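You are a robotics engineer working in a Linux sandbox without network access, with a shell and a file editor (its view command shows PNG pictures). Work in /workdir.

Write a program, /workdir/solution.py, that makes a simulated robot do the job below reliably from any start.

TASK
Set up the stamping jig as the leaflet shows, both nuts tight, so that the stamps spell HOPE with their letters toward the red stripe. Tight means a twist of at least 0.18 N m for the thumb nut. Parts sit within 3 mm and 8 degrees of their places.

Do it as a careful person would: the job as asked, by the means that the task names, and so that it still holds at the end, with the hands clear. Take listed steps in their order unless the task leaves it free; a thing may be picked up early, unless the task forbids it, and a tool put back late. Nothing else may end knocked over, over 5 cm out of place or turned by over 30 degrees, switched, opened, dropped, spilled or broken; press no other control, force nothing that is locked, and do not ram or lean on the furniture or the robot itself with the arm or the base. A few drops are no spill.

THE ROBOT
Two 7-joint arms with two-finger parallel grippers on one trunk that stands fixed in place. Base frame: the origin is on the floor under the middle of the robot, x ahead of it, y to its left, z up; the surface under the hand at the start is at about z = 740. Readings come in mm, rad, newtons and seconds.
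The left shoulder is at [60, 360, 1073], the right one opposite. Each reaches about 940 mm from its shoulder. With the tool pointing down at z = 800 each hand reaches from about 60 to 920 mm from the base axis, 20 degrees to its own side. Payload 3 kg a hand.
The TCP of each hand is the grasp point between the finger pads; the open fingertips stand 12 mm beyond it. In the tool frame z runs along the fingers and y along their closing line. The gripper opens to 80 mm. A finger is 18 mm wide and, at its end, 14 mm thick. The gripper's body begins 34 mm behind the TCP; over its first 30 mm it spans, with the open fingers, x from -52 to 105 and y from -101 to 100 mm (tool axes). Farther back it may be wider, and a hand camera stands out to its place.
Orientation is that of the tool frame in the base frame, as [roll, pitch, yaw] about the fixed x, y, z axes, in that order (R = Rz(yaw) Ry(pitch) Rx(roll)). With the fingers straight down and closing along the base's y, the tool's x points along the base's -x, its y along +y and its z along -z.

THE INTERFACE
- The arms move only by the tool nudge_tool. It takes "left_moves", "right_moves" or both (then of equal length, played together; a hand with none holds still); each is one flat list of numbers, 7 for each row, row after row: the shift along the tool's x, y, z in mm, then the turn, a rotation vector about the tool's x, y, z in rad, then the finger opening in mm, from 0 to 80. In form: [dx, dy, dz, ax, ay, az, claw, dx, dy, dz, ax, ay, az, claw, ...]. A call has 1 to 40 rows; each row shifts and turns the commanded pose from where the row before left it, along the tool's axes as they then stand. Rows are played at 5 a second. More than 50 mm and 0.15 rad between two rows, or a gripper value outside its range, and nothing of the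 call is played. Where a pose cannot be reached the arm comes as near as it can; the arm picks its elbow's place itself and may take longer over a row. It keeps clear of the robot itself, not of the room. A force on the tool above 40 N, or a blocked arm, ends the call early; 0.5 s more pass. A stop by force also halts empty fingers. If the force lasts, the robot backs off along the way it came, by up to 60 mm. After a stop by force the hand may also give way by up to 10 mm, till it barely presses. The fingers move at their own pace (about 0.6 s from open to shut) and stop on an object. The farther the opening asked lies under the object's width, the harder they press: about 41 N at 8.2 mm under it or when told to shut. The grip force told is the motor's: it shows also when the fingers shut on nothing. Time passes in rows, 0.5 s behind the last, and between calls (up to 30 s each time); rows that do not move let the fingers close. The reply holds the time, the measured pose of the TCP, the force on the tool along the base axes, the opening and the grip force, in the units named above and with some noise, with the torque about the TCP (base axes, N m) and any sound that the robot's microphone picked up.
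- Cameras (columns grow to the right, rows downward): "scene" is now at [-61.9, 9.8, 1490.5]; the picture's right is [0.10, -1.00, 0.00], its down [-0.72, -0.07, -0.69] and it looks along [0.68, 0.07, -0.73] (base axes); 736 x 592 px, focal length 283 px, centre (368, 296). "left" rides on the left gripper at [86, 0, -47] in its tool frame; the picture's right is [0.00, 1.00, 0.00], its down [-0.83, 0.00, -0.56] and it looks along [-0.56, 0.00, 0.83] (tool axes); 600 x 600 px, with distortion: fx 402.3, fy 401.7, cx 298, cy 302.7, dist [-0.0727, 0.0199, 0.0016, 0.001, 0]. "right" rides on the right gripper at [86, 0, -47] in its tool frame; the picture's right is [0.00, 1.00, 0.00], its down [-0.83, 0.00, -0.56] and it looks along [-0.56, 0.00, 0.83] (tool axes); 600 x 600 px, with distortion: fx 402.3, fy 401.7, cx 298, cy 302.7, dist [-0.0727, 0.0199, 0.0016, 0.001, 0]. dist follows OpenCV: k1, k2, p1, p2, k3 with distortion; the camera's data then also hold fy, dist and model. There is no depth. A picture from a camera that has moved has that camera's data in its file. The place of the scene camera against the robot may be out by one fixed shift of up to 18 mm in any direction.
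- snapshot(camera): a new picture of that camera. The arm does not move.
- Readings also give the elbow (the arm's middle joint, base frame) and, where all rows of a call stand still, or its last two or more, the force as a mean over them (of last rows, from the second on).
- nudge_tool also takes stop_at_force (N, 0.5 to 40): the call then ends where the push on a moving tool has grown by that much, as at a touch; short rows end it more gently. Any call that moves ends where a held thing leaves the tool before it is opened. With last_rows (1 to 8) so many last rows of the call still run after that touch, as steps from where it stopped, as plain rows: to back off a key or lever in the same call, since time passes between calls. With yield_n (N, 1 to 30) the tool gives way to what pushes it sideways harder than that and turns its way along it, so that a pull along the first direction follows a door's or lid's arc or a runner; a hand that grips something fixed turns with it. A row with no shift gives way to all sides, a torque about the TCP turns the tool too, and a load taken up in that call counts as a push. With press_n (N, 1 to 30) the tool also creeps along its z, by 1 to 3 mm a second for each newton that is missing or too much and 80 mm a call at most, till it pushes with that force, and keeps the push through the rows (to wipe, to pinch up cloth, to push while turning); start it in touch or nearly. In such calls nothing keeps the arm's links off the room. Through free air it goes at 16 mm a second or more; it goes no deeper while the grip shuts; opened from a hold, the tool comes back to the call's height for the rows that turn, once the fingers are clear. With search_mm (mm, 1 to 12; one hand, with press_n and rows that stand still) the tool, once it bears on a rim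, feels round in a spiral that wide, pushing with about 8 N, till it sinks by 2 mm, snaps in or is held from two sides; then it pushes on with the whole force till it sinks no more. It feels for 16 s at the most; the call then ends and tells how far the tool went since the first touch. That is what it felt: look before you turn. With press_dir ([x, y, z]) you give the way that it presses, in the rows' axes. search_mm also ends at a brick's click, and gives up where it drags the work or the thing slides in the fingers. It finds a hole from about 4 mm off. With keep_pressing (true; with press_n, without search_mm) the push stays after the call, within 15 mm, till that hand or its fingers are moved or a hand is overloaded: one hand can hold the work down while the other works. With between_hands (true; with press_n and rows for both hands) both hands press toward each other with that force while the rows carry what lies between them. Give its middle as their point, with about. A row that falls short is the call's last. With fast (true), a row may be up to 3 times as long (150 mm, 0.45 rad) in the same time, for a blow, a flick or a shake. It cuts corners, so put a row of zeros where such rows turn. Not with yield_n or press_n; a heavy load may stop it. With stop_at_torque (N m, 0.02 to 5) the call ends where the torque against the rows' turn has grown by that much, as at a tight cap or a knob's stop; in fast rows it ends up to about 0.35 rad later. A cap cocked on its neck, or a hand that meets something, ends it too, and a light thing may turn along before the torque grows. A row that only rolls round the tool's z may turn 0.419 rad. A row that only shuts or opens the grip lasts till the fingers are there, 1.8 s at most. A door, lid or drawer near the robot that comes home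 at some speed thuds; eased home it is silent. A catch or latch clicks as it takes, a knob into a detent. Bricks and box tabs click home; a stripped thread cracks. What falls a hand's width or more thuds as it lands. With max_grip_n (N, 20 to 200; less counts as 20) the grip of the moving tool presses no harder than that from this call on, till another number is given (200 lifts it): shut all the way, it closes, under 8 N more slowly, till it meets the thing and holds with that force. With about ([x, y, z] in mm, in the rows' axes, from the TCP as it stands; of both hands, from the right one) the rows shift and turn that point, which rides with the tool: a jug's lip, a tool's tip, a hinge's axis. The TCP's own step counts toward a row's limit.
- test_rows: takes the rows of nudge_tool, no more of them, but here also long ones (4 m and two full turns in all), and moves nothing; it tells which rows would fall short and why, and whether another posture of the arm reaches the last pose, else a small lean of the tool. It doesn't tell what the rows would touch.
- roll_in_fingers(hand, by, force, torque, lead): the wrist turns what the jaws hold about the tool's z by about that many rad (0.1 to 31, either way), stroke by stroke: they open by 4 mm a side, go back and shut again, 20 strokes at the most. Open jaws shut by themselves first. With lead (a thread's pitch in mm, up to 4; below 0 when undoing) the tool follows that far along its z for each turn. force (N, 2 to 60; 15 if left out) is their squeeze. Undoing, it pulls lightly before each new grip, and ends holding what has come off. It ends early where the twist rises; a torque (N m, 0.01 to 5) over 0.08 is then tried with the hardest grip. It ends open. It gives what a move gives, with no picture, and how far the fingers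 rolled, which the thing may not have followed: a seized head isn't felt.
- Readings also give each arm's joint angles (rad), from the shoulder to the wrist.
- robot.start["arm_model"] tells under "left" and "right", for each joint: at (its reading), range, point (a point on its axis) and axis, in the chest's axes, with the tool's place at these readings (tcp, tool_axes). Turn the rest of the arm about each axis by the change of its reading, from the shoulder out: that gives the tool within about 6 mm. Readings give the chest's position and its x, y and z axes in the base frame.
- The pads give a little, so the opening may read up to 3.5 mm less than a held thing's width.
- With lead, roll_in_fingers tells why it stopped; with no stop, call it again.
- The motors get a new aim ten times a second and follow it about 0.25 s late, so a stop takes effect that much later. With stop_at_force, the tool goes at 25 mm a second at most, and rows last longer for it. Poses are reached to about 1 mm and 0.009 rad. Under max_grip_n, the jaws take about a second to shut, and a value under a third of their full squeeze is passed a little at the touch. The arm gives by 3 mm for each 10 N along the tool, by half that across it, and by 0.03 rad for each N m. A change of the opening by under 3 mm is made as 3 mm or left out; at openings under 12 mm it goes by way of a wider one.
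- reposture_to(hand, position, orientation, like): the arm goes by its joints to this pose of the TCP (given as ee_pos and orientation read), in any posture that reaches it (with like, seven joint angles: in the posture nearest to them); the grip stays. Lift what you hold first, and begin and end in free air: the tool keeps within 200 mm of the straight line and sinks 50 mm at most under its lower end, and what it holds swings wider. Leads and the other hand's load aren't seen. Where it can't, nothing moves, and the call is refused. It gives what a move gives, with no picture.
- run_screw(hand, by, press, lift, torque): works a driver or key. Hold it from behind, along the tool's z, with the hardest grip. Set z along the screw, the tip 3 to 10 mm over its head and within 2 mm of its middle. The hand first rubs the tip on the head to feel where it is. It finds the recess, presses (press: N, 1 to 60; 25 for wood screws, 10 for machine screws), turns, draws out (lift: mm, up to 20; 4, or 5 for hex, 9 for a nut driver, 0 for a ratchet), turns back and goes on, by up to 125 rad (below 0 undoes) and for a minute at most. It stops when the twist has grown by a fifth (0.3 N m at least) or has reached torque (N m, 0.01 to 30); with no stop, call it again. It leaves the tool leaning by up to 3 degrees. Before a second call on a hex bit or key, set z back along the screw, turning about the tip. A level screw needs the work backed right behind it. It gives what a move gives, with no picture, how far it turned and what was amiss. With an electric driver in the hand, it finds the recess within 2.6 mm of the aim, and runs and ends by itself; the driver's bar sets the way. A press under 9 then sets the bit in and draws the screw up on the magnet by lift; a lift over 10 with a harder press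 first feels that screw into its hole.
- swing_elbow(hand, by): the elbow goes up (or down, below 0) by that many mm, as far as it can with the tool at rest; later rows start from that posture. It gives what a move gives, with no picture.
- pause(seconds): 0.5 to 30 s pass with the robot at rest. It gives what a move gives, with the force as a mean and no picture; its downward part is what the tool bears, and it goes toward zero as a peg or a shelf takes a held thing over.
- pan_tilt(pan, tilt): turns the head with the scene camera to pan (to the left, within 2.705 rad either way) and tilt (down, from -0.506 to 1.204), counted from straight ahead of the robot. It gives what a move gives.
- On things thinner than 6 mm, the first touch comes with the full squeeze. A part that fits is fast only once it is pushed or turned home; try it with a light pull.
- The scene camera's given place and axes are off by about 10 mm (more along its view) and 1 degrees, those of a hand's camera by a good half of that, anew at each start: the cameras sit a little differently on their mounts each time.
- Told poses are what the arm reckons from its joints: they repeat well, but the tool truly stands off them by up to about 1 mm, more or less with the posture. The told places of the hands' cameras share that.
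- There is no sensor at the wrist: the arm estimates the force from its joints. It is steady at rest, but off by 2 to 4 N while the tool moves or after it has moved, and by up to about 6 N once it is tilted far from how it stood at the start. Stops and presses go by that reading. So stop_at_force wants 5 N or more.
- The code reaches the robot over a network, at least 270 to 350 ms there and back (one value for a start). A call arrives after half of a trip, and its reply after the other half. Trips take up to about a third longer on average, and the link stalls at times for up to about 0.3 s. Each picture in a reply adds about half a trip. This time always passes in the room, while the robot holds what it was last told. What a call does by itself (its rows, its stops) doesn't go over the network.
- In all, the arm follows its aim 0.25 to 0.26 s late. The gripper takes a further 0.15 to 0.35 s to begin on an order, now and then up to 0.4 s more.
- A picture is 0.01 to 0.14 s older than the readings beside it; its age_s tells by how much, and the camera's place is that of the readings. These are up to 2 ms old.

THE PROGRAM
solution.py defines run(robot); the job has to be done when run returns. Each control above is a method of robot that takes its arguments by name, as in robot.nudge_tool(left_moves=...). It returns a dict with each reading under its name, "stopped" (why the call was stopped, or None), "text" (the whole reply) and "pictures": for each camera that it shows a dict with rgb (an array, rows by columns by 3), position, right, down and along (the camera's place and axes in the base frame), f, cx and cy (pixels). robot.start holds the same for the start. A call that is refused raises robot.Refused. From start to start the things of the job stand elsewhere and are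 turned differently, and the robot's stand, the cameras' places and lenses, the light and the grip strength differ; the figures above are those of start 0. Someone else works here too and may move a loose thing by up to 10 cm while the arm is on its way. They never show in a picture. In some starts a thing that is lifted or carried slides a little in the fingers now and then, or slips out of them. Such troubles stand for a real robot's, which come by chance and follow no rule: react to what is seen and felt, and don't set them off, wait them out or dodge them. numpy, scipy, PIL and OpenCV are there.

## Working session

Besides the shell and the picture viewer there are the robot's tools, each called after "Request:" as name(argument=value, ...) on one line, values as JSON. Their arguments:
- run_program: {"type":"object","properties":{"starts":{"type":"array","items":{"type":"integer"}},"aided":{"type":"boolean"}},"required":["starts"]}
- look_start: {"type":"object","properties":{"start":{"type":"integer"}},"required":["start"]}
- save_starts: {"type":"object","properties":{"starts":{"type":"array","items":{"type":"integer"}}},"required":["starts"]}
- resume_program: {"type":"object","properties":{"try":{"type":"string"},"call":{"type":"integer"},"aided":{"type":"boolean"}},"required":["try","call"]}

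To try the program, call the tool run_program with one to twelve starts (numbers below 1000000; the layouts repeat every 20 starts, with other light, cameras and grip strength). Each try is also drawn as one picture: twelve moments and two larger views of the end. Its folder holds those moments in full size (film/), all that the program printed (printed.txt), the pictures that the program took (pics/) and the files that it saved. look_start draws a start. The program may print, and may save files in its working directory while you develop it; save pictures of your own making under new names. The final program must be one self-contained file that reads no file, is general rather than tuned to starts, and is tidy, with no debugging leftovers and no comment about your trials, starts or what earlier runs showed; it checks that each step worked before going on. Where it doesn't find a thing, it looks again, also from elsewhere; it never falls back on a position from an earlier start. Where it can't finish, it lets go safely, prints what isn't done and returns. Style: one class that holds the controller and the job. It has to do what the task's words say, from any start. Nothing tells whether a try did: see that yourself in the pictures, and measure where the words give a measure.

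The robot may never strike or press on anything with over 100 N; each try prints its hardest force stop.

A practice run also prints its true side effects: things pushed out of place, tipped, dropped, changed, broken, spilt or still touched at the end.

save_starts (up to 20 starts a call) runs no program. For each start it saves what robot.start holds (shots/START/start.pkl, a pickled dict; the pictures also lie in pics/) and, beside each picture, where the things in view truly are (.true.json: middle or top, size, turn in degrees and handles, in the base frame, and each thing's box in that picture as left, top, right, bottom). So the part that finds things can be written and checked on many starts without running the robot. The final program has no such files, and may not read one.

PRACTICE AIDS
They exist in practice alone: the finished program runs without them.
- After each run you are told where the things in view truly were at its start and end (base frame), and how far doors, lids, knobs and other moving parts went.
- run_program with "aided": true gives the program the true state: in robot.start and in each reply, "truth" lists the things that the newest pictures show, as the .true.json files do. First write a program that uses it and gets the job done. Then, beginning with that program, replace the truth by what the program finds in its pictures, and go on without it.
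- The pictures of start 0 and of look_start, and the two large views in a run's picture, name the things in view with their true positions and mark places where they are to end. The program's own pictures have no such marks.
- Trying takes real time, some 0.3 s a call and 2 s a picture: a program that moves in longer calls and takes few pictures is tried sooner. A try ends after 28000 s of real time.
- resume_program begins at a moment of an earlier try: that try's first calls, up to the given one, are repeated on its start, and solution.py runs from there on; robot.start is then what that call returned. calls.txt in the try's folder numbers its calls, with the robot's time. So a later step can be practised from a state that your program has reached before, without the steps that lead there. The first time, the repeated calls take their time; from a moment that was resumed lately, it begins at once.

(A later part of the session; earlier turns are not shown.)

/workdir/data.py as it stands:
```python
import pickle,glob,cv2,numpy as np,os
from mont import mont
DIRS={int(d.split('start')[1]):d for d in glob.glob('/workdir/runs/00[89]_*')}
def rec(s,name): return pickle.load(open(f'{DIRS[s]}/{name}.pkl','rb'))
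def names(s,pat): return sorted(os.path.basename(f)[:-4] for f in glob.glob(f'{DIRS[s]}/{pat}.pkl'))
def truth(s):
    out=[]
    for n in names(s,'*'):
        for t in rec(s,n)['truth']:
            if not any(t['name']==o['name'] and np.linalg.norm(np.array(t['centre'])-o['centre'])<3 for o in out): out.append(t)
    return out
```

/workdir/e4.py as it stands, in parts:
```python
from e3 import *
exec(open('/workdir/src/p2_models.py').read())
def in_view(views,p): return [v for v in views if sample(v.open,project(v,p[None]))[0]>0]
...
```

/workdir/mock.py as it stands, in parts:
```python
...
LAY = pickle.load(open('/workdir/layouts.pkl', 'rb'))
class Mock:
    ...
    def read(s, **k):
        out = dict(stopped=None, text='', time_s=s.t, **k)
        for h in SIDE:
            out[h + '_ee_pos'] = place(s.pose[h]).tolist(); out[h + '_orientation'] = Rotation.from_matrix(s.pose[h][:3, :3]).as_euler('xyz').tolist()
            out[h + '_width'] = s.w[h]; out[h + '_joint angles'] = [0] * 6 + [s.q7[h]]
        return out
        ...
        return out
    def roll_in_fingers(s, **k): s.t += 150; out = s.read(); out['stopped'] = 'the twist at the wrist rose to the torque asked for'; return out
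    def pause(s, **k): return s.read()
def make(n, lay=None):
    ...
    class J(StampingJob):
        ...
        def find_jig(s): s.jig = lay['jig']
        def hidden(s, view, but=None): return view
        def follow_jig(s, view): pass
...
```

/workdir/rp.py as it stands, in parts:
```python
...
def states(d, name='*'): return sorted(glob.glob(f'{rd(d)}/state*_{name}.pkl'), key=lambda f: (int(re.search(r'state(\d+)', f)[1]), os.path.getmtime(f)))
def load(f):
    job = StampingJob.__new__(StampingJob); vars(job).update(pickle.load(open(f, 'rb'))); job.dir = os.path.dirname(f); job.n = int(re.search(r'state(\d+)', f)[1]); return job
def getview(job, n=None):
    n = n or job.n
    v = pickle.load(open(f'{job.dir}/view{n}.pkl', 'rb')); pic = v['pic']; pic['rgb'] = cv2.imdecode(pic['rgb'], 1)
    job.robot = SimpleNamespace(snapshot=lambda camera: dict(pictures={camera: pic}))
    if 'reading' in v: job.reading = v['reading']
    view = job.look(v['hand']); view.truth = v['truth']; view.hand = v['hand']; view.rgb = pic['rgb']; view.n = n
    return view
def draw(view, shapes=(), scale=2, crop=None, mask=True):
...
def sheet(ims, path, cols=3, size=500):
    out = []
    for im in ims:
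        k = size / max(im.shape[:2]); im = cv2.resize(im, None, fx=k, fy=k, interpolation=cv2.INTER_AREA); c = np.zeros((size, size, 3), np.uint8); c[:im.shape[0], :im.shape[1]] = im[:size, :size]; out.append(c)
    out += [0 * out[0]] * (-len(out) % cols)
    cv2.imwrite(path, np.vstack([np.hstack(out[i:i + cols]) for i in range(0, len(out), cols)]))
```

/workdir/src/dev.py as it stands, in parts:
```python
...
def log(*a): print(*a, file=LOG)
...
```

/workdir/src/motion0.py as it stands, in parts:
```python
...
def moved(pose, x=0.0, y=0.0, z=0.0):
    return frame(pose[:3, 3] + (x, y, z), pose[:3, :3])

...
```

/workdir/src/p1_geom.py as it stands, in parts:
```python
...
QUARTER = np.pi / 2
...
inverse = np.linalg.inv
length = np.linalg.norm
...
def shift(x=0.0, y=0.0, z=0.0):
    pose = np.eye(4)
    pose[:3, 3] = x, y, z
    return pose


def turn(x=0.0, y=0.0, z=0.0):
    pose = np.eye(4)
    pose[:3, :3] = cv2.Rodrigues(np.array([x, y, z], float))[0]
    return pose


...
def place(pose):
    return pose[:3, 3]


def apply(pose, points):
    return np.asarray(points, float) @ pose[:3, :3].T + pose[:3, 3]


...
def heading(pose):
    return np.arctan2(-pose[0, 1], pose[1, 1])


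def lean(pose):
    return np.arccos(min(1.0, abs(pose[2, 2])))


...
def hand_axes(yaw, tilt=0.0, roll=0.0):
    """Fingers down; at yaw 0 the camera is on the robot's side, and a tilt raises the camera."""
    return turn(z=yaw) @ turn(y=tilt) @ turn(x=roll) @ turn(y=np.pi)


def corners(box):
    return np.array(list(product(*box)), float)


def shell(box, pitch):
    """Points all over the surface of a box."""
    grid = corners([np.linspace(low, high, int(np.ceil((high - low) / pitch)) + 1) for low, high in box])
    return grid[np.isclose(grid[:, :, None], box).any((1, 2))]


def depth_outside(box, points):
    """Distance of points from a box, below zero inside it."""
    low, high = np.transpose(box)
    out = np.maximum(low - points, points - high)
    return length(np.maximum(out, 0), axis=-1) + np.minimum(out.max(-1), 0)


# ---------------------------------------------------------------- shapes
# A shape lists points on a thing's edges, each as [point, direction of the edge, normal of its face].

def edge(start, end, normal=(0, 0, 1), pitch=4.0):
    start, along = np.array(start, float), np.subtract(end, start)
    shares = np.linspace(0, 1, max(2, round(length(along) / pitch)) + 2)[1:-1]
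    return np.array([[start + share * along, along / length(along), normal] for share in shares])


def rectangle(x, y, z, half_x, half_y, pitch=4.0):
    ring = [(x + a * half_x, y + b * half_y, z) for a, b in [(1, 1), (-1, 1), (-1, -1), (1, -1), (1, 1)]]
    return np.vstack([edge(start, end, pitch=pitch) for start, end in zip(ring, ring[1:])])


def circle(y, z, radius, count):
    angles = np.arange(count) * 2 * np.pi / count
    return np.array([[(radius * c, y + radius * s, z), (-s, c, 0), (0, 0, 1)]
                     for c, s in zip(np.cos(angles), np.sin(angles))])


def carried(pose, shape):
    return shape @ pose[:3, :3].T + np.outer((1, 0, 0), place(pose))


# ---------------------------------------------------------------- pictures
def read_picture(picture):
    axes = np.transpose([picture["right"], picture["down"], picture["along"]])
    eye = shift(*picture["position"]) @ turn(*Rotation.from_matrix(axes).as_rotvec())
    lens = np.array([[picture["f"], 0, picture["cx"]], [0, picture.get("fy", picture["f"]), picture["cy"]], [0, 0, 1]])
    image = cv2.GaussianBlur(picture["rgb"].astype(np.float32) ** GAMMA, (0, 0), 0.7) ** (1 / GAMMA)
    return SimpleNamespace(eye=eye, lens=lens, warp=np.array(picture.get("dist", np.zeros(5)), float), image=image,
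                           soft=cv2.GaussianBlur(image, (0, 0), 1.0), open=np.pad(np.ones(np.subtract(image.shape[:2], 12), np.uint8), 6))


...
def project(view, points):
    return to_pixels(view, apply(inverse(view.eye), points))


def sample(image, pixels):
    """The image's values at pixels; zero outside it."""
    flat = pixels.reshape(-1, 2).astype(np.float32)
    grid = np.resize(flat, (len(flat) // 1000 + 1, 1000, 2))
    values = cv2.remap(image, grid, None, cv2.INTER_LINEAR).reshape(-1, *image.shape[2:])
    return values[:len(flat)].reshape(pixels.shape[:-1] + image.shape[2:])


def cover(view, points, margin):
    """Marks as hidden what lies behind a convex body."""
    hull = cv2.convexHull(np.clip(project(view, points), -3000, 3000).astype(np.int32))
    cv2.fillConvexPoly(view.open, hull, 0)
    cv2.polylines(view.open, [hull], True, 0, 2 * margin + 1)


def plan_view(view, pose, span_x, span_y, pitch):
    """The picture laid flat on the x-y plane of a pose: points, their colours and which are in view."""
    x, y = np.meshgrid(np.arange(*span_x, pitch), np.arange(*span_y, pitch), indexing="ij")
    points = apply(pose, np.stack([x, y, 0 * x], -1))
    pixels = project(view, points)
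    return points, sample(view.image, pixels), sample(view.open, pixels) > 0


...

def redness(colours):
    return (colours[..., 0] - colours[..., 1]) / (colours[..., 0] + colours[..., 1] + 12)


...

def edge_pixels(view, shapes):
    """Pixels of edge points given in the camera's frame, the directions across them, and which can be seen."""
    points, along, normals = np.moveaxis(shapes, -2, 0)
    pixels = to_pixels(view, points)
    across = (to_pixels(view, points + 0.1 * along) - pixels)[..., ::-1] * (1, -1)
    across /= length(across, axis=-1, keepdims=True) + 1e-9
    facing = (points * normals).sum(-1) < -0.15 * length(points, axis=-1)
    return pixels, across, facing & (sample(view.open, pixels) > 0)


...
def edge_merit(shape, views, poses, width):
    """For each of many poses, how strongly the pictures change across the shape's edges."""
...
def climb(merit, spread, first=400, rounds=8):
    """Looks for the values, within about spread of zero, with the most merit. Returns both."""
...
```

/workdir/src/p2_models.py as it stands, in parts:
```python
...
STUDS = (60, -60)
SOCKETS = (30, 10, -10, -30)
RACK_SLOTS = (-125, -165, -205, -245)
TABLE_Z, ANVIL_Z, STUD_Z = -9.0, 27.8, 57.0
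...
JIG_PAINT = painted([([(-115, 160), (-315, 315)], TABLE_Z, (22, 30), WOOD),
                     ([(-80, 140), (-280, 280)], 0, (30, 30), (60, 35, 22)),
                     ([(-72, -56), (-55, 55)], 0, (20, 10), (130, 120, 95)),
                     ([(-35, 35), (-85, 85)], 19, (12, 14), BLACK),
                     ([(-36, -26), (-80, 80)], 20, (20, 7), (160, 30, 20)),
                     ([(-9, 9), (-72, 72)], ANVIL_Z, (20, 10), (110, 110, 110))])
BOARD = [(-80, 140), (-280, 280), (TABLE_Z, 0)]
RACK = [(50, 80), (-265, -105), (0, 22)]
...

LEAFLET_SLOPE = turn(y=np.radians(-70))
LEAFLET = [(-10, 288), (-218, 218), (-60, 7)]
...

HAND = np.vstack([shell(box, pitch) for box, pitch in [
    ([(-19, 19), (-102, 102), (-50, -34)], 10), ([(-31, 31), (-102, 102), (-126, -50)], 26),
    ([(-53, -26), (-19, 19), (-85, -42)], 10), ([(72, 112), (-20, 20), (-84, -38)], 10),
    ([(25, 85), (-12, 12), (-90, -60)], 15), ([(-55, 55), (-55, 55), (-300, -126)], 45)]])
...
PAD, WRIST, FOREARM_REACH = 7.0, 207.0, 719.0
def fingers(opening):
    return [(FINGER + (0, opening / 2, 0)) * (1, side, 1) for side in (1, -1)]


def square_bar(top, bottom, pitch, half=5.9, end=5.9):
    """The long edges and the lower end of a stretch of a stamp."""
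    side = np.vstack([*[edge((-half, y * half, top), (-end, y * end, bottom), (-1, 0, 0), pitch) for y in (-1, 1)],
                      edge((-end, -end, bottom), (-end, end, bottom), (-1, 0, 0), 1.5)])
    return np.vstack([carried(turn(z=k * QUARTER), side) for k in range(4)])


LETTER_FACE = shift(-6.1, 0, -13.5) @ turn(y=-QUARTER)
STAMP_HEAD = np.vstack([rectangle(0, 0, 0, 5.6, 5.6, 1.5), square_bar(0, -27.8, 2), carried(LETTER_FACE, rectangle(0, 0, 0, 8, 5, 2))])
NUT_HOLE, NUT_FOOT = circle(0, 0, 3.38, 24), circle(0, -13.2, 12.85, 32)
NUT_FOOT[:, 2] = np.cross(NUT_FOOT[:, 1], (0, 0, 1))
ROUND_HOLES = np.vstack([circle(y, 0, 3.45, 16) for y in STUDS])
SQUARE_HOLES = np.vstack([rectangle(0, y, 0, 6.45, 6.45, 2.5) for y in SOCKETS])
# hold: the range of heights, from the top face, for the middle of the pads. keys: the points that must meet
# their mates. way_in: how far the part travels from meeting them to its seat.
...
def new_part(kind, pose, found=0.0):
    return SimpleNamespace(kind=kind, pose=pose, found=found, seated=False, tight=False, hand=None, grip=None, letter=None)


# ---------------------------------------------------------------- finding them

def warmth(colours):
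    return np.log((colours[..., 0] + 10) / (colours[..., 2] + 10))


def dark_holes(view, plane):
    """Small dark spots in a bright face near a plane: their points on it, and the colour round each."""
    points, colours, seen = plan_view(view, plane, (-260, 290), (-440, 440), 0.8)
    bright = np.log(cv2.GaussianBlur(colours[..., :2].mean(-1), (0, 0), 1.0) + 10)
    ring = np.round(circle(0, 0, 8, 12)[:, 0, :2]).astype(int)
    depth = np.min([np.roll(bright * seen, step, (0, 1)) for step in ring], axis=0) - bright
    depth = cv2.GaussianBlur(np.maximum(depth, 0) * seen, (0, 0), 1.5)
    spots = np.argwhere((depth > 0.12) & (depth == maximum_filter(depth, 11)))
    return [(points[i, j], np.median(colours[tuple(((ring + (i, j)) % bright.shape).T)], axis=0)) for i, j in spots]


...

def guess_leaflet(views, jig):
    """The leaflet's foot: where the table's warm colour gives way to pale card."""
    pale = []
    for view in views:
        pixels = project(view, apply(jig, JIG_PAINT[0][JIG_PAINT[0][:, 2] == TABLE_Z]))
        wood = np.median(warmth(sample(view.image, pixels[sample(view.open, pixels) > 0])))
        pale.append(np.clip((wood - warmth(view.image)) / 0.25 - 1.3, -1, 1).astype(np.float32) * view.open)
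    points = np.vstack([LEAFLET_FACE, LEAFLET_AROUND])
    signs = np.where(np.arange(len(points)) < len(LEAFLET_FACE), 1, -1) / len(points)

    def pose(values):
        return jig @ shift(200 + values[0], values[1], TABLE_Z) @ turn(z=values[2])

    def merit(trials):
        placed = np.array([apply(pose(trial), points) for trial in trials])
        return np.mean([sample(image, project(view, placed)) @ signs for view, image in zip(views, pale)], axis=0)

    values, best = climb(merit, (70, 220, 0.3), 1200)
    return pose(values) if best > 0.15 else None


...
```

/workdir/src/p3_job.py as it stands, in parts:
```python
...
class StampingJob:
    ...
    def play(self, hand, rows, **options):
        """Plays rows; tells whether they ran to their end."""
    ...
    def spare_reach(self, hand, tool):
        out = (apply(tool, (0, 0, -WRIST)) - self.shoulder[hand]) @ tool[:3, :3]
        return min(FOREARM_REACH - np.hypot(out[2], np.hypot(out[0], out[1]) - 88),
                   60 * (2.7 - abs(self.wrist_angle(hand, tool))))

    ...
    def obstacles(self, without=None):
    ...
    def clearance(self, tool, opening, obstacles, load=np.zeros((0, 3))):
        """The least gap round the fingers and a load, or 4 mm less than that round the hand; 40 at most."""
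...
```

```bash
cd /workdir && for r in 013_start6 013_start7 014_start27 014_start37 012_start6 012_start7; do echo "== $r"; grep -B4 "left the tool" runs/$r/log.txt | grep "#[0-9]* t" | tail -2 | sed 's/  */ /g' | cut -c1-200; grep "< follow_jig" runs/$r/log.txt | tail -1; done; ls runs/014_start37 | grep view | sed 's/view//; s/.pkl//' | sort -n | tail -16 | tr '\n' ' '; ls runs/014_start37 | grep step
```

```text
== 013_start6
 #69 t139.3 nudge l rows8 p[676.5, 217.8, 835.7] F[0.2, 0.5, 1.7] T[-0.15, -0.09, 0.02] w0.0/27.4 q7 -1.026 stopped in row 3 (left hand): the held thing left the tool; the comman 
  < follow_jig  <[636.9  50.9 749. ] yaw-0.0 lean0.0> cpu0.0
== 013_start7
 #126 t378.8 nudge r rows3 p[527.7, -108.3, 764.8] F[-0.1, 0.1, -0.4] T[0.02, 0.05, 0.0] w25.2/21.7 q7 -0.911 
 #127 t380.9 nudge r rows6 p[528.2, -107.9, 790.1] F[0.0, -0.4, -2.3] T[0.13, 0.03, -0.05] w0.0/17.5 q7 -0.925 stopped in row 6 (right hand): the held thing left the tool; the comma 
   < follow_jig  <[586.8  49.6 748.7] yaw0.1 lean0.0> cpu0.0
== 014_start27
 #71 t142.8 nudge l rows3 p[631.9, 240.5, 767.9] F[0.5, -0.8, -0.5] T[0.01, 0.11, 0.08] w25.9/24.2 q7 -0.962 
 #72 t144.5 nudge l rows6 p[631.9, 240.5, 789.1] F[1.2, 0.6, -1.8] T[-0.07, 0.15, -0.21] w0.0/18.5 q7 -0.981 stopped in row 6 (left hand): the held thing left the tool; the comman 
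   < follow_jig  <[587.7  49.2 749.5] yaw0.1 lean0.0> cpu0.0
== 014_start37
 #249 t842.9 nudge r rows11 p[595.2, -97.1, 895.4] F[-2.5, -0.9, 0.1] T[0.12, -0.16, 0.02] w0.0/18.0 q7 -0.962 stopped in row 8 (right hand): the held thing left the tool; the comma {'heard': 'thud'}
   < follow_jig  <[584.3 -49.9 749.1] yaw0.5 lean0.0> cpu0.0
== 012_start6
   < follow_jig  <[637.   50.  748.9] yaw-0.0 lean0.0> cpu0.0
== 012_start7
   < follow_jig  <[586.5  50.4 749. ] yaw0.2 lean0.0> cpu0.0
242 248 253 255 257 259 261 263 265 268 270 272 274 276 278 280 state0_step.pkl
state130_step.pkl
state194_step.pkl
state220_step.pkl
state239_step.pkl
state249_step.pkl
state40_step.pkl
state65_step.pkl
state88_step.pkl
```

```bash
cd /workdir && cat > t13.py <<'E'
from rp import *
job=load(states('014_start37','step')[-1]); ns=sorted(int(re.search(r'view(\d+)',f)[1]) for f in glob.glob(job.dir+'/view*.pkl')); ns=[n for n in ns if n>job.n]
print(ns); ims=[draw(getview(job,n),scale=1,mask=False) for n in ns[7:]]
sheet(ims,'v/a.png',4,420)
E
python t13.py
```

```text
[253, 255, 257, 259, 261, 263, 265, 268, 270, 272, 274, 276, 278, 280]
```

View /workdir/v/a.png

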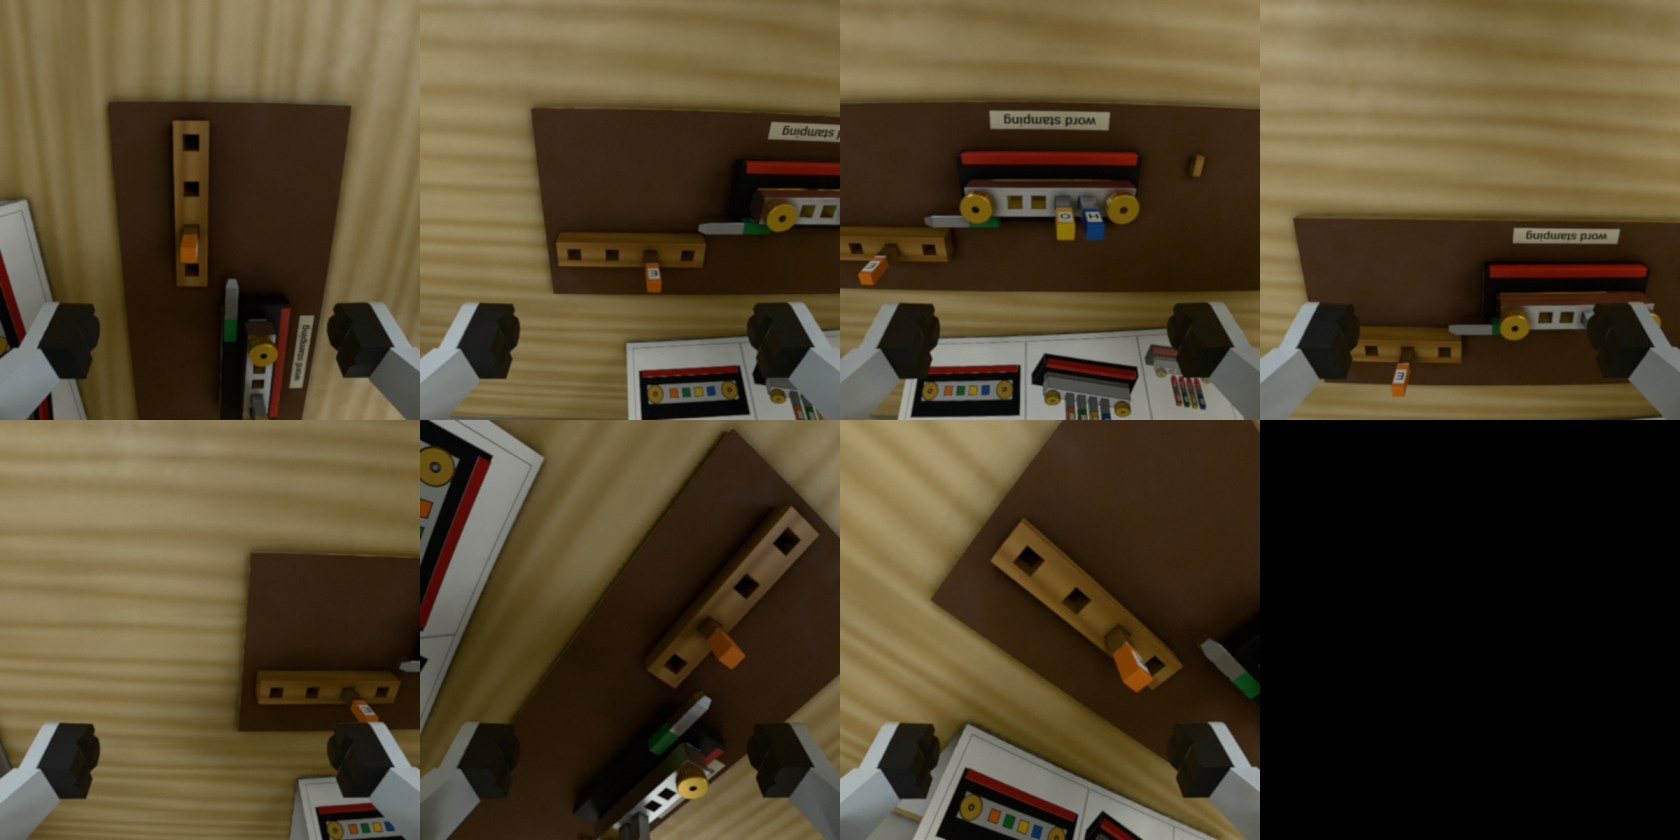

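```bash
cd /workdir && python - <<'E'
from rp import *
L=pickle.load(open('layouts.pkl','rb'))
for n,l in sorted(L.items()):
    J=inverse(l['jig']); lf=J@l['leaflet']
    print(n,place(l['jig']).round()[:2],'leaf',place(lf).round()[:2],round(np.degrees(heading(lf))),' '.join(f"{k}{place(p).round().astype(int).tolist()}/{np.degrees(lean(p)):.0f}"+(f"/h{np.degrees(heading(p)):.0f}" if k!='nut' else '') for k,p in l['parts'] if k=='nut' or abs(p[0,3]-{'plate':-25,'guide':45}[k])>3))
E
cat mklay.py | head -30
```

```text
0 [637.  50.] leaf [193.  96.] -7 guide[-67, 50, 20]/0/h2 nut[130, -253, 14]/0 nut[12, -273, 14]/0
2 [637. 100.] leaf [191. 109.] -7 nut[-10, -164, 14]/0 nut[-68, -141, 14]/0
3 [637.  50.] leaf [185.  53.] 0 nut[-77, 125, 14]/0 nut[-42, -187, 14]/0
4 [637.  50.] leaf [214. -63.] 7 nut[153, -154, 7]/43 nut[151, -268, 7]/19
8 [737.  50.] leaf [204.  -3.] 5 nut[152, -190, 7]/18 nut[-72, -34, 14]/0
9 [687.   0.] leaf [199.  -7.] 3 nut[-68, 150, 14]/0 nut[137, -192, 14]/0
10 [687.  50.] leaf [208.  81.] -8 nut[152, -196, 7]/18 nut[-68, -73, 14]/0
11 [737. 100.] leaf [211.  27.] 6 nut[1, -279, 14]/0 nut[-31, -136, 14]/0
12 [687. 100.] leaf [229. -19.] -1 guide[-72, 69, 20]/0/h2 nut[153, -243, 7]/16 nut[19, -255, 14]/0
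13 [687.  50.] leaf [215. 113.] 1 guide[-91, 138, 18]/0/h161 nut[23, -247, 14]/0 nut[-79, -231, 14]/0
14 [587. 100.] leaf [224.  -3.] -4 nut[-3, -195, 14]/0 nut[-50, -292, 7]/17
15 [587. 100.] leaf [186. -50.] -4 nut[-92, -20, 7]/17 nut[24, -223, 14]/0
16 [587. 100.] leaf [201.  74.] -2 nut[110, -153, 14]/0 nut[-93, -205, 6]/39
17 [587. -50.] leaf [223.  23.] 4 nut[32, -201, 14]/0 nut[-41, -276, 14]/0
18 [737. -50.] leaf [217. -69.] -1 nut[-74, -257, 14]/0 nut[131, -253, 14]/0
19 [587.   0.] leaf [205.  46.] 5 nut[-18, -243, 14]/0 nut[-95, -235, 7]/35
import pickle, numpy as np
from data import *
exec(open('src/p1_geom.py').read())
LAY={}
for s in sorted(DIRS):
    T=truth(s); g=lambda n:[t for t in T if n in t['name']]
    j=[t for t in T if t['name']=='stamping jig'][0]; jig=shift(j['centre'][0],j['centre'][1],749)
    L=g('leaflet')[0]; yaw=np.radians(L['yaw']+90)
    leaf=shift(L['centre'][0],L['centre'][1],740)@turn(z=yaw)@shift(-L['size'][1]/2+4.5)
    parts=[]
    for t in g('plate')+g('guide')+g('nut'):
        k=t['name'].split()[-1]; c=np.array(t['centre'])-place(jig); tilt=np.radians(t['tilt'])
        if k=='nut':
            out=np.array([np.sign(c[0]-30)*(abs(c[0]-30)>108), np.sign(c[1])*(abs(c[1])>278),0.]); 
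            R=turn(*np.cross((0,0,1),out)/max(1,length(out))*tilt)
            parts.append((k,shift(*c)@R@shift(z=7)))
            if t['tilt']: print(s,'nut',c,t['tilt'],'leaflet x',(inverse(leaf)@jig@shift(*c))[:2,3].round())
        else:
            parts.append((k,shift(*c)@turn(z=np.radians(t['yaw']+90))@shift(z=t['size'][2]/2)))
            if t['tilt'] or (k=='guide' and abs(c[0]-45)>3): print(s,k,c,t['yaw'],t['tilt'])
    LAY[s]=dict(jig=jig,leaflet=leaf,parts=parts)
    assert len(parts)==4,(s,len(parts))
pickle.dump(LAY,open('layouts.pkl','wb'))
```

```bash
cd /workdir && sed -i "s/out\['stopped'\] = 'the twist at the wrist rose to the torque asked for'; return out/out['stopped'] = 'the twist at the wrist rose to the torque asked for'; out['fingers rolled'] = 36; return out/; s/def hidden(s, view, but=None)/def hidden(s, view, subject=None)/" mock.py && export OMP_NUM_THREADS=1 OPENBLAS_NUM_THREADS=1; (python mock.py 4 8 9 10 2>&1 | cut -c1-260) & (python mock.py 12 18 11 0 2>&1 | cut -c1-260); wait
```

```text
the nut does not catch the thread
the nut does not catch the thread
the nut does not catch the thread
the nut does not catch the thread
12 ok t433 calls168 spare15 cpu22 pL gL(yaw-88,lean11,o40) nR(yaw-161,lean0,o40) nR(yaw-161,lean0,o40) nR(yaw-180,lean0,o40) nR(yaw-161,lean0,o40)
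the nut does not catch the thread
the nut does not catch the thread
the nut does not catch the thread
the nut does not catch the thread
18 ok t418 calls168 spare10 cpu8 pL(yaw-90,lean5,o40) gL nR(yaw90,lean0,o40) nR(yaw90,lean0,o40) nR(yaw90,lean0,o40) nR(yaw90,lean0,o40)
the nut does not catch the thread
the nut does not catch the thread
the nut does not catch the thread
the nut does not catch the thread
11 ok t419 calls168 spare15 cpu2 pL gL nR(yaw90,lean0,o40) nR(yaw90,lean0,o40) nR(yaw90,lean0,o40) nR(yaw90,lean0,o40)
the nut does not catch the thread
the nut does not catch the thread
the nut does not catch the thread
the nut does not catch the thread
0 ok t422 calls168 spare18 cpu17 pL gL(yaw-88,lean7,o32) nR(yaw126,lean0,o40) nR(yaw126,lean0,o40) nR(yaw126,lean0,o40) nR(yaw126,lean0,o40)
the nut does not catch the thread
the nut does not catch the thread
the nut does not catch the thread
the nut does not catch the thread
4 ok t467 calls181 spare18 cpu21 pL gL nR(yaw-174,lean18,o32) nR(yaw160,lean0,o40) nR(yaw161,lean0,o40) nR(yaw162,lean0,o39) nR(yaw161,lean0,o40)
the nut does not catch the thread
the nut does not catch the thread
the nut does not catch the thread
the nut does not catch the thread
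8 ok t416 calls168 spare15 cpu19 pL gL nR(yaw33,lean0,o40) nR(yaw33,lean0,o40) nR(yaw33,lean0,o40) nR(yaw33,lean0,o40)
the nut does not catch the thread
the nut does not catch the thread
the nut does not catch the thread
the nut does not catch the thread
9 ok t425 calls168 spare18 cpu20 pL gL nR(yaw154,lean0,o40) nR(yaw154,lean0,o40) nR(yaw154,lean0,o40) nR(yaw154,lean0,o40)
the nut does not catch the thread
the nut does not catch the thread
the nut does not catch the thread
the nut does not catch the thread
10 ok t415 calls168 spare17 cpu16 pL gL nR(yaw43,lean0,o40) nR(yaw43,lean0,o40) nR(yaw41,lean0,o40) nR(yaw41,lean0,o40)
```

```bash
cd /workdir && cat > t14.py <<'E'
import sys; sys.argv=sys.argv[:1]+sys.argv[1:]
from mock import *
from scipy.optimize import differential_evolution
for n in map(int,sys.argv[1:]):
    job,robot=make(n); lay=LAY[n]; job.jig=lay['jig']; job.leaflet=lay['leaflet']
    job.parts=[new_part('stamp',shift(65,y,72)) for y in RACK_SLOTS]
    P=max((p for k,p in lay['parts'] if k=='nut'),key=lambda p:p[0,3]); nut=job.jig@P; obs=job.obstacles()
    def ev(v,rollmax):
        yaw,tilt,roll,h,off=v
        tool=nut@shift(z=h)@hand_axes(yaw,tilt,roll*rollmax)@shift(off,0,-PAD)
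        return job.clearance(tool,33,obs),job.spare_reach('right',tool),tool
    for rollmax in (0.0,0.25,0.5):
        r=differential_evolution(lambda v:-min(ev(v,rollmax)[0],ev(v,rollmax)[1]-4),[(-np.pi,np.pi),(-1.2,1.2),(-1,1),(-7,0),(-5,5)],popsize=25,maxiter=40,seed=1,polish=False)
        g,s,tool=ev(r.x,rollmax); 
        pts=np.vstack([HAND,*fingers(33)]); who=[(round(float((depth_outside(b,apply(i@tool,pts))-4*(np.arange(len(pts))<len(HAND))).min()),1),k,pts[depth_outside(b,apply(i@tool,pts)).argmin()].round().tolist()) for k,(i,b) in enumerate(obs)]
        print(n,rollmax,(r.x*(57.3,57.3,57.3*rollmax,1,1)).round(),f'gap {g:.1f} spare {s:.1f} lean {np.degrees(lean(tool)):.0f}',sorted(who)[:3],flush=True)
E
export OMP_NUM_THREADS=1 OPENBLAS_NUM_THREADS=1; (python t14.py 8 10 &  python t14.py 9 18; wait)
```

```text
8 0.0 [-171.   40.   -0.   -0.    5.] gap -0.4 spare 3.5 lean 22 [(-0.4, 11, [-53.0, 0.0, -85.0]), (0.6, 13, [112.0, 20.0, -38.0]), (5.9, 1, [-9.0, -30.0, 12.0])]
9 0.0 [148.  -1.  -0.  -0.   5.] gap -0.3 spare 11.8 lean 1 [(-0.3, 12, [-31.0, 76.0, -50.0]), (-0.3, 13, [31.0, -102.0, -50.0]), (8.6, 1, [9.0, 16.0, 12.0])]
8 0.25 [-154.   45.   -9.   -0.    5.] gap 1.3 spare 5.3 lean 33 [(1.3, 0, [-9.0, 30.0, 12.0]), (1.4, 9, [-19.0, -102.0, -50.0]), (1.4, 10, [-31.0, -76.0, -50.0])]
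9 0.25 [  8. -12. -14.  -1.   4.] gap -1.6 spare 52.5 lean 19 [(-1.6, 10, [55.0, 12.0, -60.0]), (-1.6, 11, [55.0, -12.0, -60.0]), (-1.5, 1, [9.0, 30.0, 12.0])]
8 0.5 [-156.   45.  -10.   -0.    5.] gap 1.0 spare 6.5 lean 34 [(1.0, 0, [-9.0, 30.0, 12.0]), (1.1, 9, [-31.0, -102.0, -50.0]), (2.7, 10, [-31.0, -76.0, -50.0])]
9 0.5 [ 49. -20.  23.  -0.  -1.] gap 3.9 spare 8.7 lean 30 [(3.9, 2, [82.0, 10.0, -38.0]), (4.0, 10, [10.0, 83.0, -34.0]), (4.1, 0, [9.0, -30.0, 12.0])]
10 0.0 [-180.   33.    0.   -0.    5.] gap 9.6 spare 31.9 lean 15 [(9.6, 1, [-9.0, -30.0, 12.0]), (9.6, 11, [-53.0, 10.0, -76.0]), (9.7, 0, [-9.0, 30.0, 12.0])]
18 0.0 [136.  11.  -0.  -0.   5.] gap 8.2 spare 12.3 lean 11 [(8.2, 11, [-53.0, 10.0, -68.0]), (8.3, 1, [-9.0, 16.0, 12.0]), (8.4, 12, [-44.0, 19.0, -59.0])]
18 0.25 [ 9. -5.  7. -0.  4.] gap 4.9 spare 9.2 lean 9 [(4.9, 12, [72.0, 20.0, -38.0]), (5.0, 1, [9.0, -24.0, 12.0]), (5.2, 10, [31.0, 102.0, -50.0])]
10 0.25 [180.  33.   0.  -0.   5.] gap 9.5 spare 31.1 lean 15 [(9.5, 1, [-9.0, 30.0, 12.0]), (9.6, 0, [-9.0, -30.0, 12.0]), (10.0, 11, [-53.0, 10.0, -76.0])]
10 0.5 [180.  33.   0.  -0.   5.] gap 9.4 spare 31.1 lean 15 [(9.4, 1, [-9.0, 30.0, 12.0]), (9.5, 0, [-9.0, -30.0, 12.0]), (9.8, 11, [-53.0, 10.0, -76.0])]
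18 0.5 [137.  11.   0.  -0.   5.] gap 8.1 spare 12.2 lean 11 [(8.1, 1, [-9.0, -16.0, 12.0]), (8.1, 12, [-44.0, 19.0, -59.0]), (8.2, 11, [-53.0, 10.0, -68.0])]
```

```bash
cd /workdir && mkdir -p keep/src021 && cp src/*.py keep/src021/ && python - <<'E'
s=open('src/p1_geom.py').read()
a=s.index('def shell(box, pitch):'); b=s.index('# ---------------------------------------------------------------- shapes')
s=s[:a]+'''def depth_outside(box, points):
    """Distance of points from a box, below zero inside it."""
    low, high = np.transpose(box)
    out = np.maximum(low - points, points - high)
    return length(np.maximum(out, 0), axis=-1) + np.minimum(out.max(-1), 0)


WIRE = np.array([point for point in corners([np.linspace(-1, 1, 21)] * 3) if (abs(point) == 1).sum() > 1])


def solid(pose, box):
    """A box as the pose of its middle and its half sizes."""
    return pose @ shift(*np.mean(box, 1)), np.ptp(box, axis=1) / 2


def least_gap(pose, movers, obstacles):
    """The least distance, up to 50, between solids that ride on a pose and fixed ones."""
    (poses, halves), (others, sizes) = (map(np.array, zip(*group)) for group in (movers, obstacles))
    between = (inverse(others) @ pose)[:, None] @ poses
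    spans = (abs(between[..., :3, :3]) @ halves[..., None])[..., 0] + sizes[:, None]
    bounds, gap = (abs(between[..., :3, 3]) - spans).max(-1), 50.0
    for other, mover in zip(*np.unravel_index(bounds.argsort(None), bounds.shape)):
        if bounds[other, mover] >= gap:
            break
        into = between[other, mover]
        gap = min(gap, depth_outside(np.outer(sizes[other], (-1, 1)), apply(into, WIRE * halves[mover])).min(),
                  depth_outside(np.outer(halves[mover], (-1, 1)), apply(inverse(into), WIRE * sizes[other])).min())
    return gap


'''+s[b:]
a=s.index('def redness'); b=s.index('def edge_pixels')
s=s[:a]+'''def warmth(colours):
    return np.log((colours[..., 0] + 10) / (colours[..., 2] + 10))


def tint(colours):
    """Colours without their brightness."""
    return colours / (length(colours, axis=-1, keepdims=True) + 2)


def tint_match(colours, wanted):
    return np.exp(-(length(tint(colours) - wanted, axis=-1) / 0.11) ** 2).astype(np.float32)


'''+s[b:]
s=s.replace('''def cover(view, points, margin):
    """Marks as hidden what lies behind a convex body."""
    hull = cv2.convexHull(np.clip(project(view, points), -3000, 3000).astype(np.int32))
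    cv2.fillConvexPoly(view.open, hull, 0)
    cv2.polylines(view.open, [hull], True, 0, 2 * margin + 1)
''','''def covered(view, solids, margin):
    """A copy of a view in which solids hide what lies behind them."""
    view = SimpleNamespace(**{**vars(view), "open": view.open.copy()})
    for pose, half in solids:
        hull = cv2.convexHull(np.clip(project(view, apply(pose, WIRE * half)), -3000, 3000).astype(np.int32))
        cv2.fillConvexPoly(view.open, hull, 0)
        cv2.polylines(view.open, [hull], True, 0, 2 * margin + 1)
    return view


def in_view(view, points):
    return sample(view.open, project(view, points)) > 0
''')
s=s.replace('''    pixels = project(view, points)
    return points, sample(view.image, pixels), sample(view.open, pixels) > 0
''','''    return points, sample(view.image, project(view, points)), in_view(view, points)
''')
s=s.replace('''    return SimpleNamespace(eye=eye, lens=lens, warp=np.array(picture.get("dist", np.zeros(5)), float), image=image,
                           soft=cv2.GaussianBlur(image, (0, 0), 1.0), open=np.pad(np.ones(np.subtract(image.shape[:2], 12), np.uint8), 6))
''','''    frame = np.pad(np.ones(np.subtract(image.shape[:2], 12), np.uint8), 6)
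    return SimpleNamespace(eye=eye, lens=lens, warp=np.array(picture.get("dist", np.zeros(5)), float), image=image,
                           soft=cv2.GaussianBlur(image, (0, 0), 1.0), frame=frame, open=frame)
''')
open('src/p1_geom.py','w').write(s)

s=open('src/p2_models.py').read()
a=s.index('BOARD = [(-80'); b=s.index('LEAFLET_SLOPE =')
s=s[:a]+'''FLOORS = [[(-600, 900), (-900, 900), (-100, TABLE_Z)], [(-80, 140), (-280, 280), (TABLE_Z, 0)]]
FIXTURES = [[(50, 80), (-265, -105), (0, 22)], [(-36, 35), (-85, 85), (0, 20)], [(-9, 9), (-72, 72), (0, ANVIL_Z)],
            *[[(-3, 3), (y - 3, y + 3), (0, STUD_Z)] for y in STUDS],
            *[[(-37, -13), (y - 6, y + 6), (0, 10)] for y in (145, 235)]]
RACK_HOLES = [(55, 75), (-265, -105), (21, 22)]

'''+s[b:]
a=s.index('HAND = np.vstack'); b=s.index('def square_bar')
s=s[:a]+'''HAND = [solid(np.eye(4), box) for box in [
    [(-19, 19), (-102, 102), (-50, -34)], [(-31, 31), (-102, 102), (-126, -50)], [(-53, -26), (-19, 19), (-85, -42)],
    [(72, 112), (-20, 20), (-84, -38)], [(25, 85), (-12, 12), (-90, -60)], [(-55, 55), (-55, 55), (-300, -126)]]]
FINGER = [[(-9, 9), (0, 14), (-6, 12)], [(-10.5, 10.5), (0, 20), (-20, -6)], [(-10.5, 10.5), (0, 27), (-34, -20)]]
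PAD, WRIST, FOREARM_REACH = 7.0, 207.0, 719.0


def fingers(opening, tool=np.eye(4)):
    return [solid(tool @ turn(z=side) @ shift(y=opening / 2), box) for side in (0, np.pi) for box in FINGER]


'''+s[b:]
a=s.index('STAMP_HEAD ='); b=s.index('NUT_HOLE,')
s=s[:a]+'''STAMP_HEAD = np.vstack([rectangle(0, 0, 0, 5.6, 5.6, 1.5), square_bar(0, -27.8, 2)])
STAMP = np.vstack([STAMP_HEAD, square_bar(-28, -63.8, 4), square_bar(-63.8, -72, 2, end=3.5)])
'''+s[b:]
a=s.index('# hold: the range'); b=s.index('# ---------------------------------------------------------------- finding them')
s=s[:a]+'''# sure: the share of the edges that proves a part is there. keys: the points that must meet their mates.
# way_in: the part's travel from there to its seat. slack: how far above its seat it may be let go.
# probe: the steps, along and across the pads, in which it is tried round its seat.
KINDS = {
    "plate": SimpleNamespace(
        box=[(-13, 13), (-70, 70), (-1.5, 0)], edges=np.vstack([rectangle(0, 0, 0, 13, 70), ROUND_HOLES]), sure=0.55,
        keys=[(0, y, 0) for y in STUDS], way_in=29.5, slack=2.5, probe=(0.8, 0.8)),
    "guide": SimpleNamespace(
        box=[(-13, 13), (-72, 72), (-20, 0)], edges=np.vstack([rectangle(0, 0, 0, 13, 72), ROUND_HOLES, SQUARE_HOLES]),
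        sure=0.55, keys=[(0, y, -20) for y in STUDS], way_in=28.0, slack=2.5, probe=(0.8, 0.8)),
    "nut": SimpleNamespace(
        box=[(-13, 13), (-13, 13), (-14, 0)], edges=np.vstack([circle(0, -0.8, 12.85, 48), NUT_HOLE, NUT_FOOT]),
        sure=0.45, keys=[(0, 0, -14)], way_in=2.0, slack=3.5, probe=(1.2, 0.9)),
    "stamp": SimpleNamespace(
        box=[(-6, 6), (-6, 6), (-72, 0)], edges=STAMP_HEAD,
        sure=0.35, keys=[(0, -6, -72), (0, 6, -72)], way_in=22.0, slack=9.0, probe=(3.5, 1.5)),
}
CLOSE_EDGES = {"nut": np.vstack([circle(0, 0, 12.2, 48), NUT_HOLE, NUT_FOOT]), "stamp": STAMP}
SEATS = {"plate": shift(z=ANVIL_Z + 1.5), "guide": shift(z=ANVIL_Z + 21.5)}
SOCKET_SEATS = [shift(0, y, ANVIL_Z + 73.5) for y in SOCKETS]
RACK_SEATS = [shift(65, y, 72) for y in RACK_SLOTS]
NUT_START_Z, NUT_HOME_Z, PITCH = 69.0, ANVIL_Z + 35.5, 1.0

# A way to grasp gives, in the part's frame, the least, the best and the greatest value of what may be chosen:
# the hand's yaw, tilt and roll, the place of the pads' middle (along, height, aside) and the fingers' play.
ANY_YAW, SLIGHT_TILT = (-np.pi, 0, np.pi), (-0.5, 0, 0.5)
FROM_ABOVE = {"plate": dict(tilt=SLIGHT_TILT, along=(-30, 0, 30), height=(-1, -1, 5.5)),
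              "guide": dict(tilt=SLIGHT_TILT, along=(-30, 0, 30), height=(-9, -9, -1)),
              "stamp": dict(tilt=SLIGHT_TILT, height=(-13, -13, -8))}
NUT_UPRIGHT = dict(yaw=ANY_YAW, height=(-5.5, -5.5, -2))
NUT_ANYHOW = dict(yaw=ANY_YAW, tilt=(-1.1, 0, 1.1), roll=(-0.5, 0, 0.5), height=(-5.5, -5.5, -1), aside=(-4, 0, 4))
# A lying stamp has its y axis up. Taken aslant by its head it can be stood up; else it is taken from above and moved.
STAMP_ASLANT = dict(facing=-1, tilt=(-0.98, -0.87, -0.8), along=(4, 4.5, 6), height=(-18, -12, -10))
STAMP_LYING = [dict(facing=side, tilt=side * QUARTER + np.array((-0.6, 0, 0.6)), along=(0, 1, 6), height=(-58, -36, -10))
               for side in (1, -1)]
GRASP_COSTS = dict(yaw=0.05, tilt=2, roll=6, along=0.05, height=0.08, aside=0.2, play=0.06)


def new_part(kind, pose, found=0.0, letter=None):
    return SimpleNamespace(kind=kind, pose=pose, found=found, letter=letter, seated=False, tight=False, hand=None, grip=None)


'''+s[b:]
s=s.replace('''def warmth(colours):
    return np.log((colours[..., 0] + 10) / (colours[..., 2] + 10))


''','')
s=s.replace('''def guess_leaflet(''','''def coloured_spots(views, jig, colour):
    """The places round the jig that show a colour in the most pictures, best first."""
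    spans = np.arange(-220, 220, 4), np.arange(-440, 320, 4), np.arange(-3, 95, 6)
    points, votes, count = apply(jig, corners(spans)), 0, 1
    for view in views:
        pixels = project(view, points)
        votes = votes + sample(cv2.GaussianBlur(tint_match(view.soft, colour) * view.open, (0, 0), 4), pixels)
        count = count + sample(view.open, pixels)
    share = (votes / count).reshape([len(span) for span in spans])
    peaks = np.flatnonzero((share > 0.12) & (share == maximum_filter(share, (9, 9, 7))))
    return points[peaks[np.argsort(-share.flat[peaks])]]


def guess_stamp(views, head, colour):
    """A lying stamp, y axis up, whose coloured head is near a point."""
    def pose(values):
        return shift(*head + values[:3]) @ turn(z=values[3]) @ turn(x=QUARTER + values[4]) @ shift(z=14)

    def merit(trials):
        poses = [pose(trial) for trial in trials]
        points = np.array([apply(tried, corners([(-3, 3), [0], (-2, -26, -33, -42)])) for tried in poses])
        match = [sample(image, project(view, points)) @ np.tile((1, 1, -1, -1), 2) / 4 for view, image in zip(views, matches)]
        return edge_merit(STAMP[::3], views, poses, 2) + 0.5 * np.mean(match, axis=0)

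    matches = [tint_match(view.soft, colour) for view in views]
    return pose(climb(merit, (8, 8, 8, np.pi, 0.7), 2500, 10)[0])


def label_turn(views, stamp, colour):
    """The quarter turn about a stamp's length that brings its label to the front, by the face that lacks its colour."""
    def coloured(face):
        points = apply(face, corners([(-6, -3, 0, 3, 6), (-3, 0, 3), [0]]))
        matches = [tint_match(sample(view.image, project(view, points)), colour).mean() for view in views
                   if (inverse(face) @ view.eye)[2, 3] > 0.25 * length(place(view.eye) - place(face))]
        return np.mean(matches) if matches else 0.15

    return min((turn(z=k * QUARTER) for k in range(4)), key=lambda spin: coloured(stamp @ spin @ LETTER_FACE))


def guess_leaflet(''')
s=s.replace('''        pixels = project(view, apply(jig, JIG_PAINT[0][JIG_PAINT[0][:, 2] == TABLE_Z]))
        wood = np.median(warmth(sample(view.image, pixels[sample(view.open, pixels) > 0])))
''','''        table = apply(jig, JIG_PAINT[0][JIG_PAINT[0][:, 2] == TABLE_Z])
        wood = np.median(warmth(sample(view.image, project(view, table[in_view(view, table)]))))
''')
open('src/p2_models.py','w').write(s)
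E
sed -n '/def look(self/,/return view/p' src/p3_job.py
```

```text
    def look(self, hand):
        view = read_picture(self.robot.snapshot(camera=hand)["pictures"][hand])
        view.tool = self.tool[hand] = view.eye @ inverse(self.mount[hand])
        view.eye = view.eye @ self.camera_offset.get(hand, np.eye(4))
        view.frame = view.open.copy()
        for finger in fingers(self.reading[hand + "_width"]):
            cover(view, apply(view.tool, finger), 6 if hand in self.camera_offset else 25)
        return view
```

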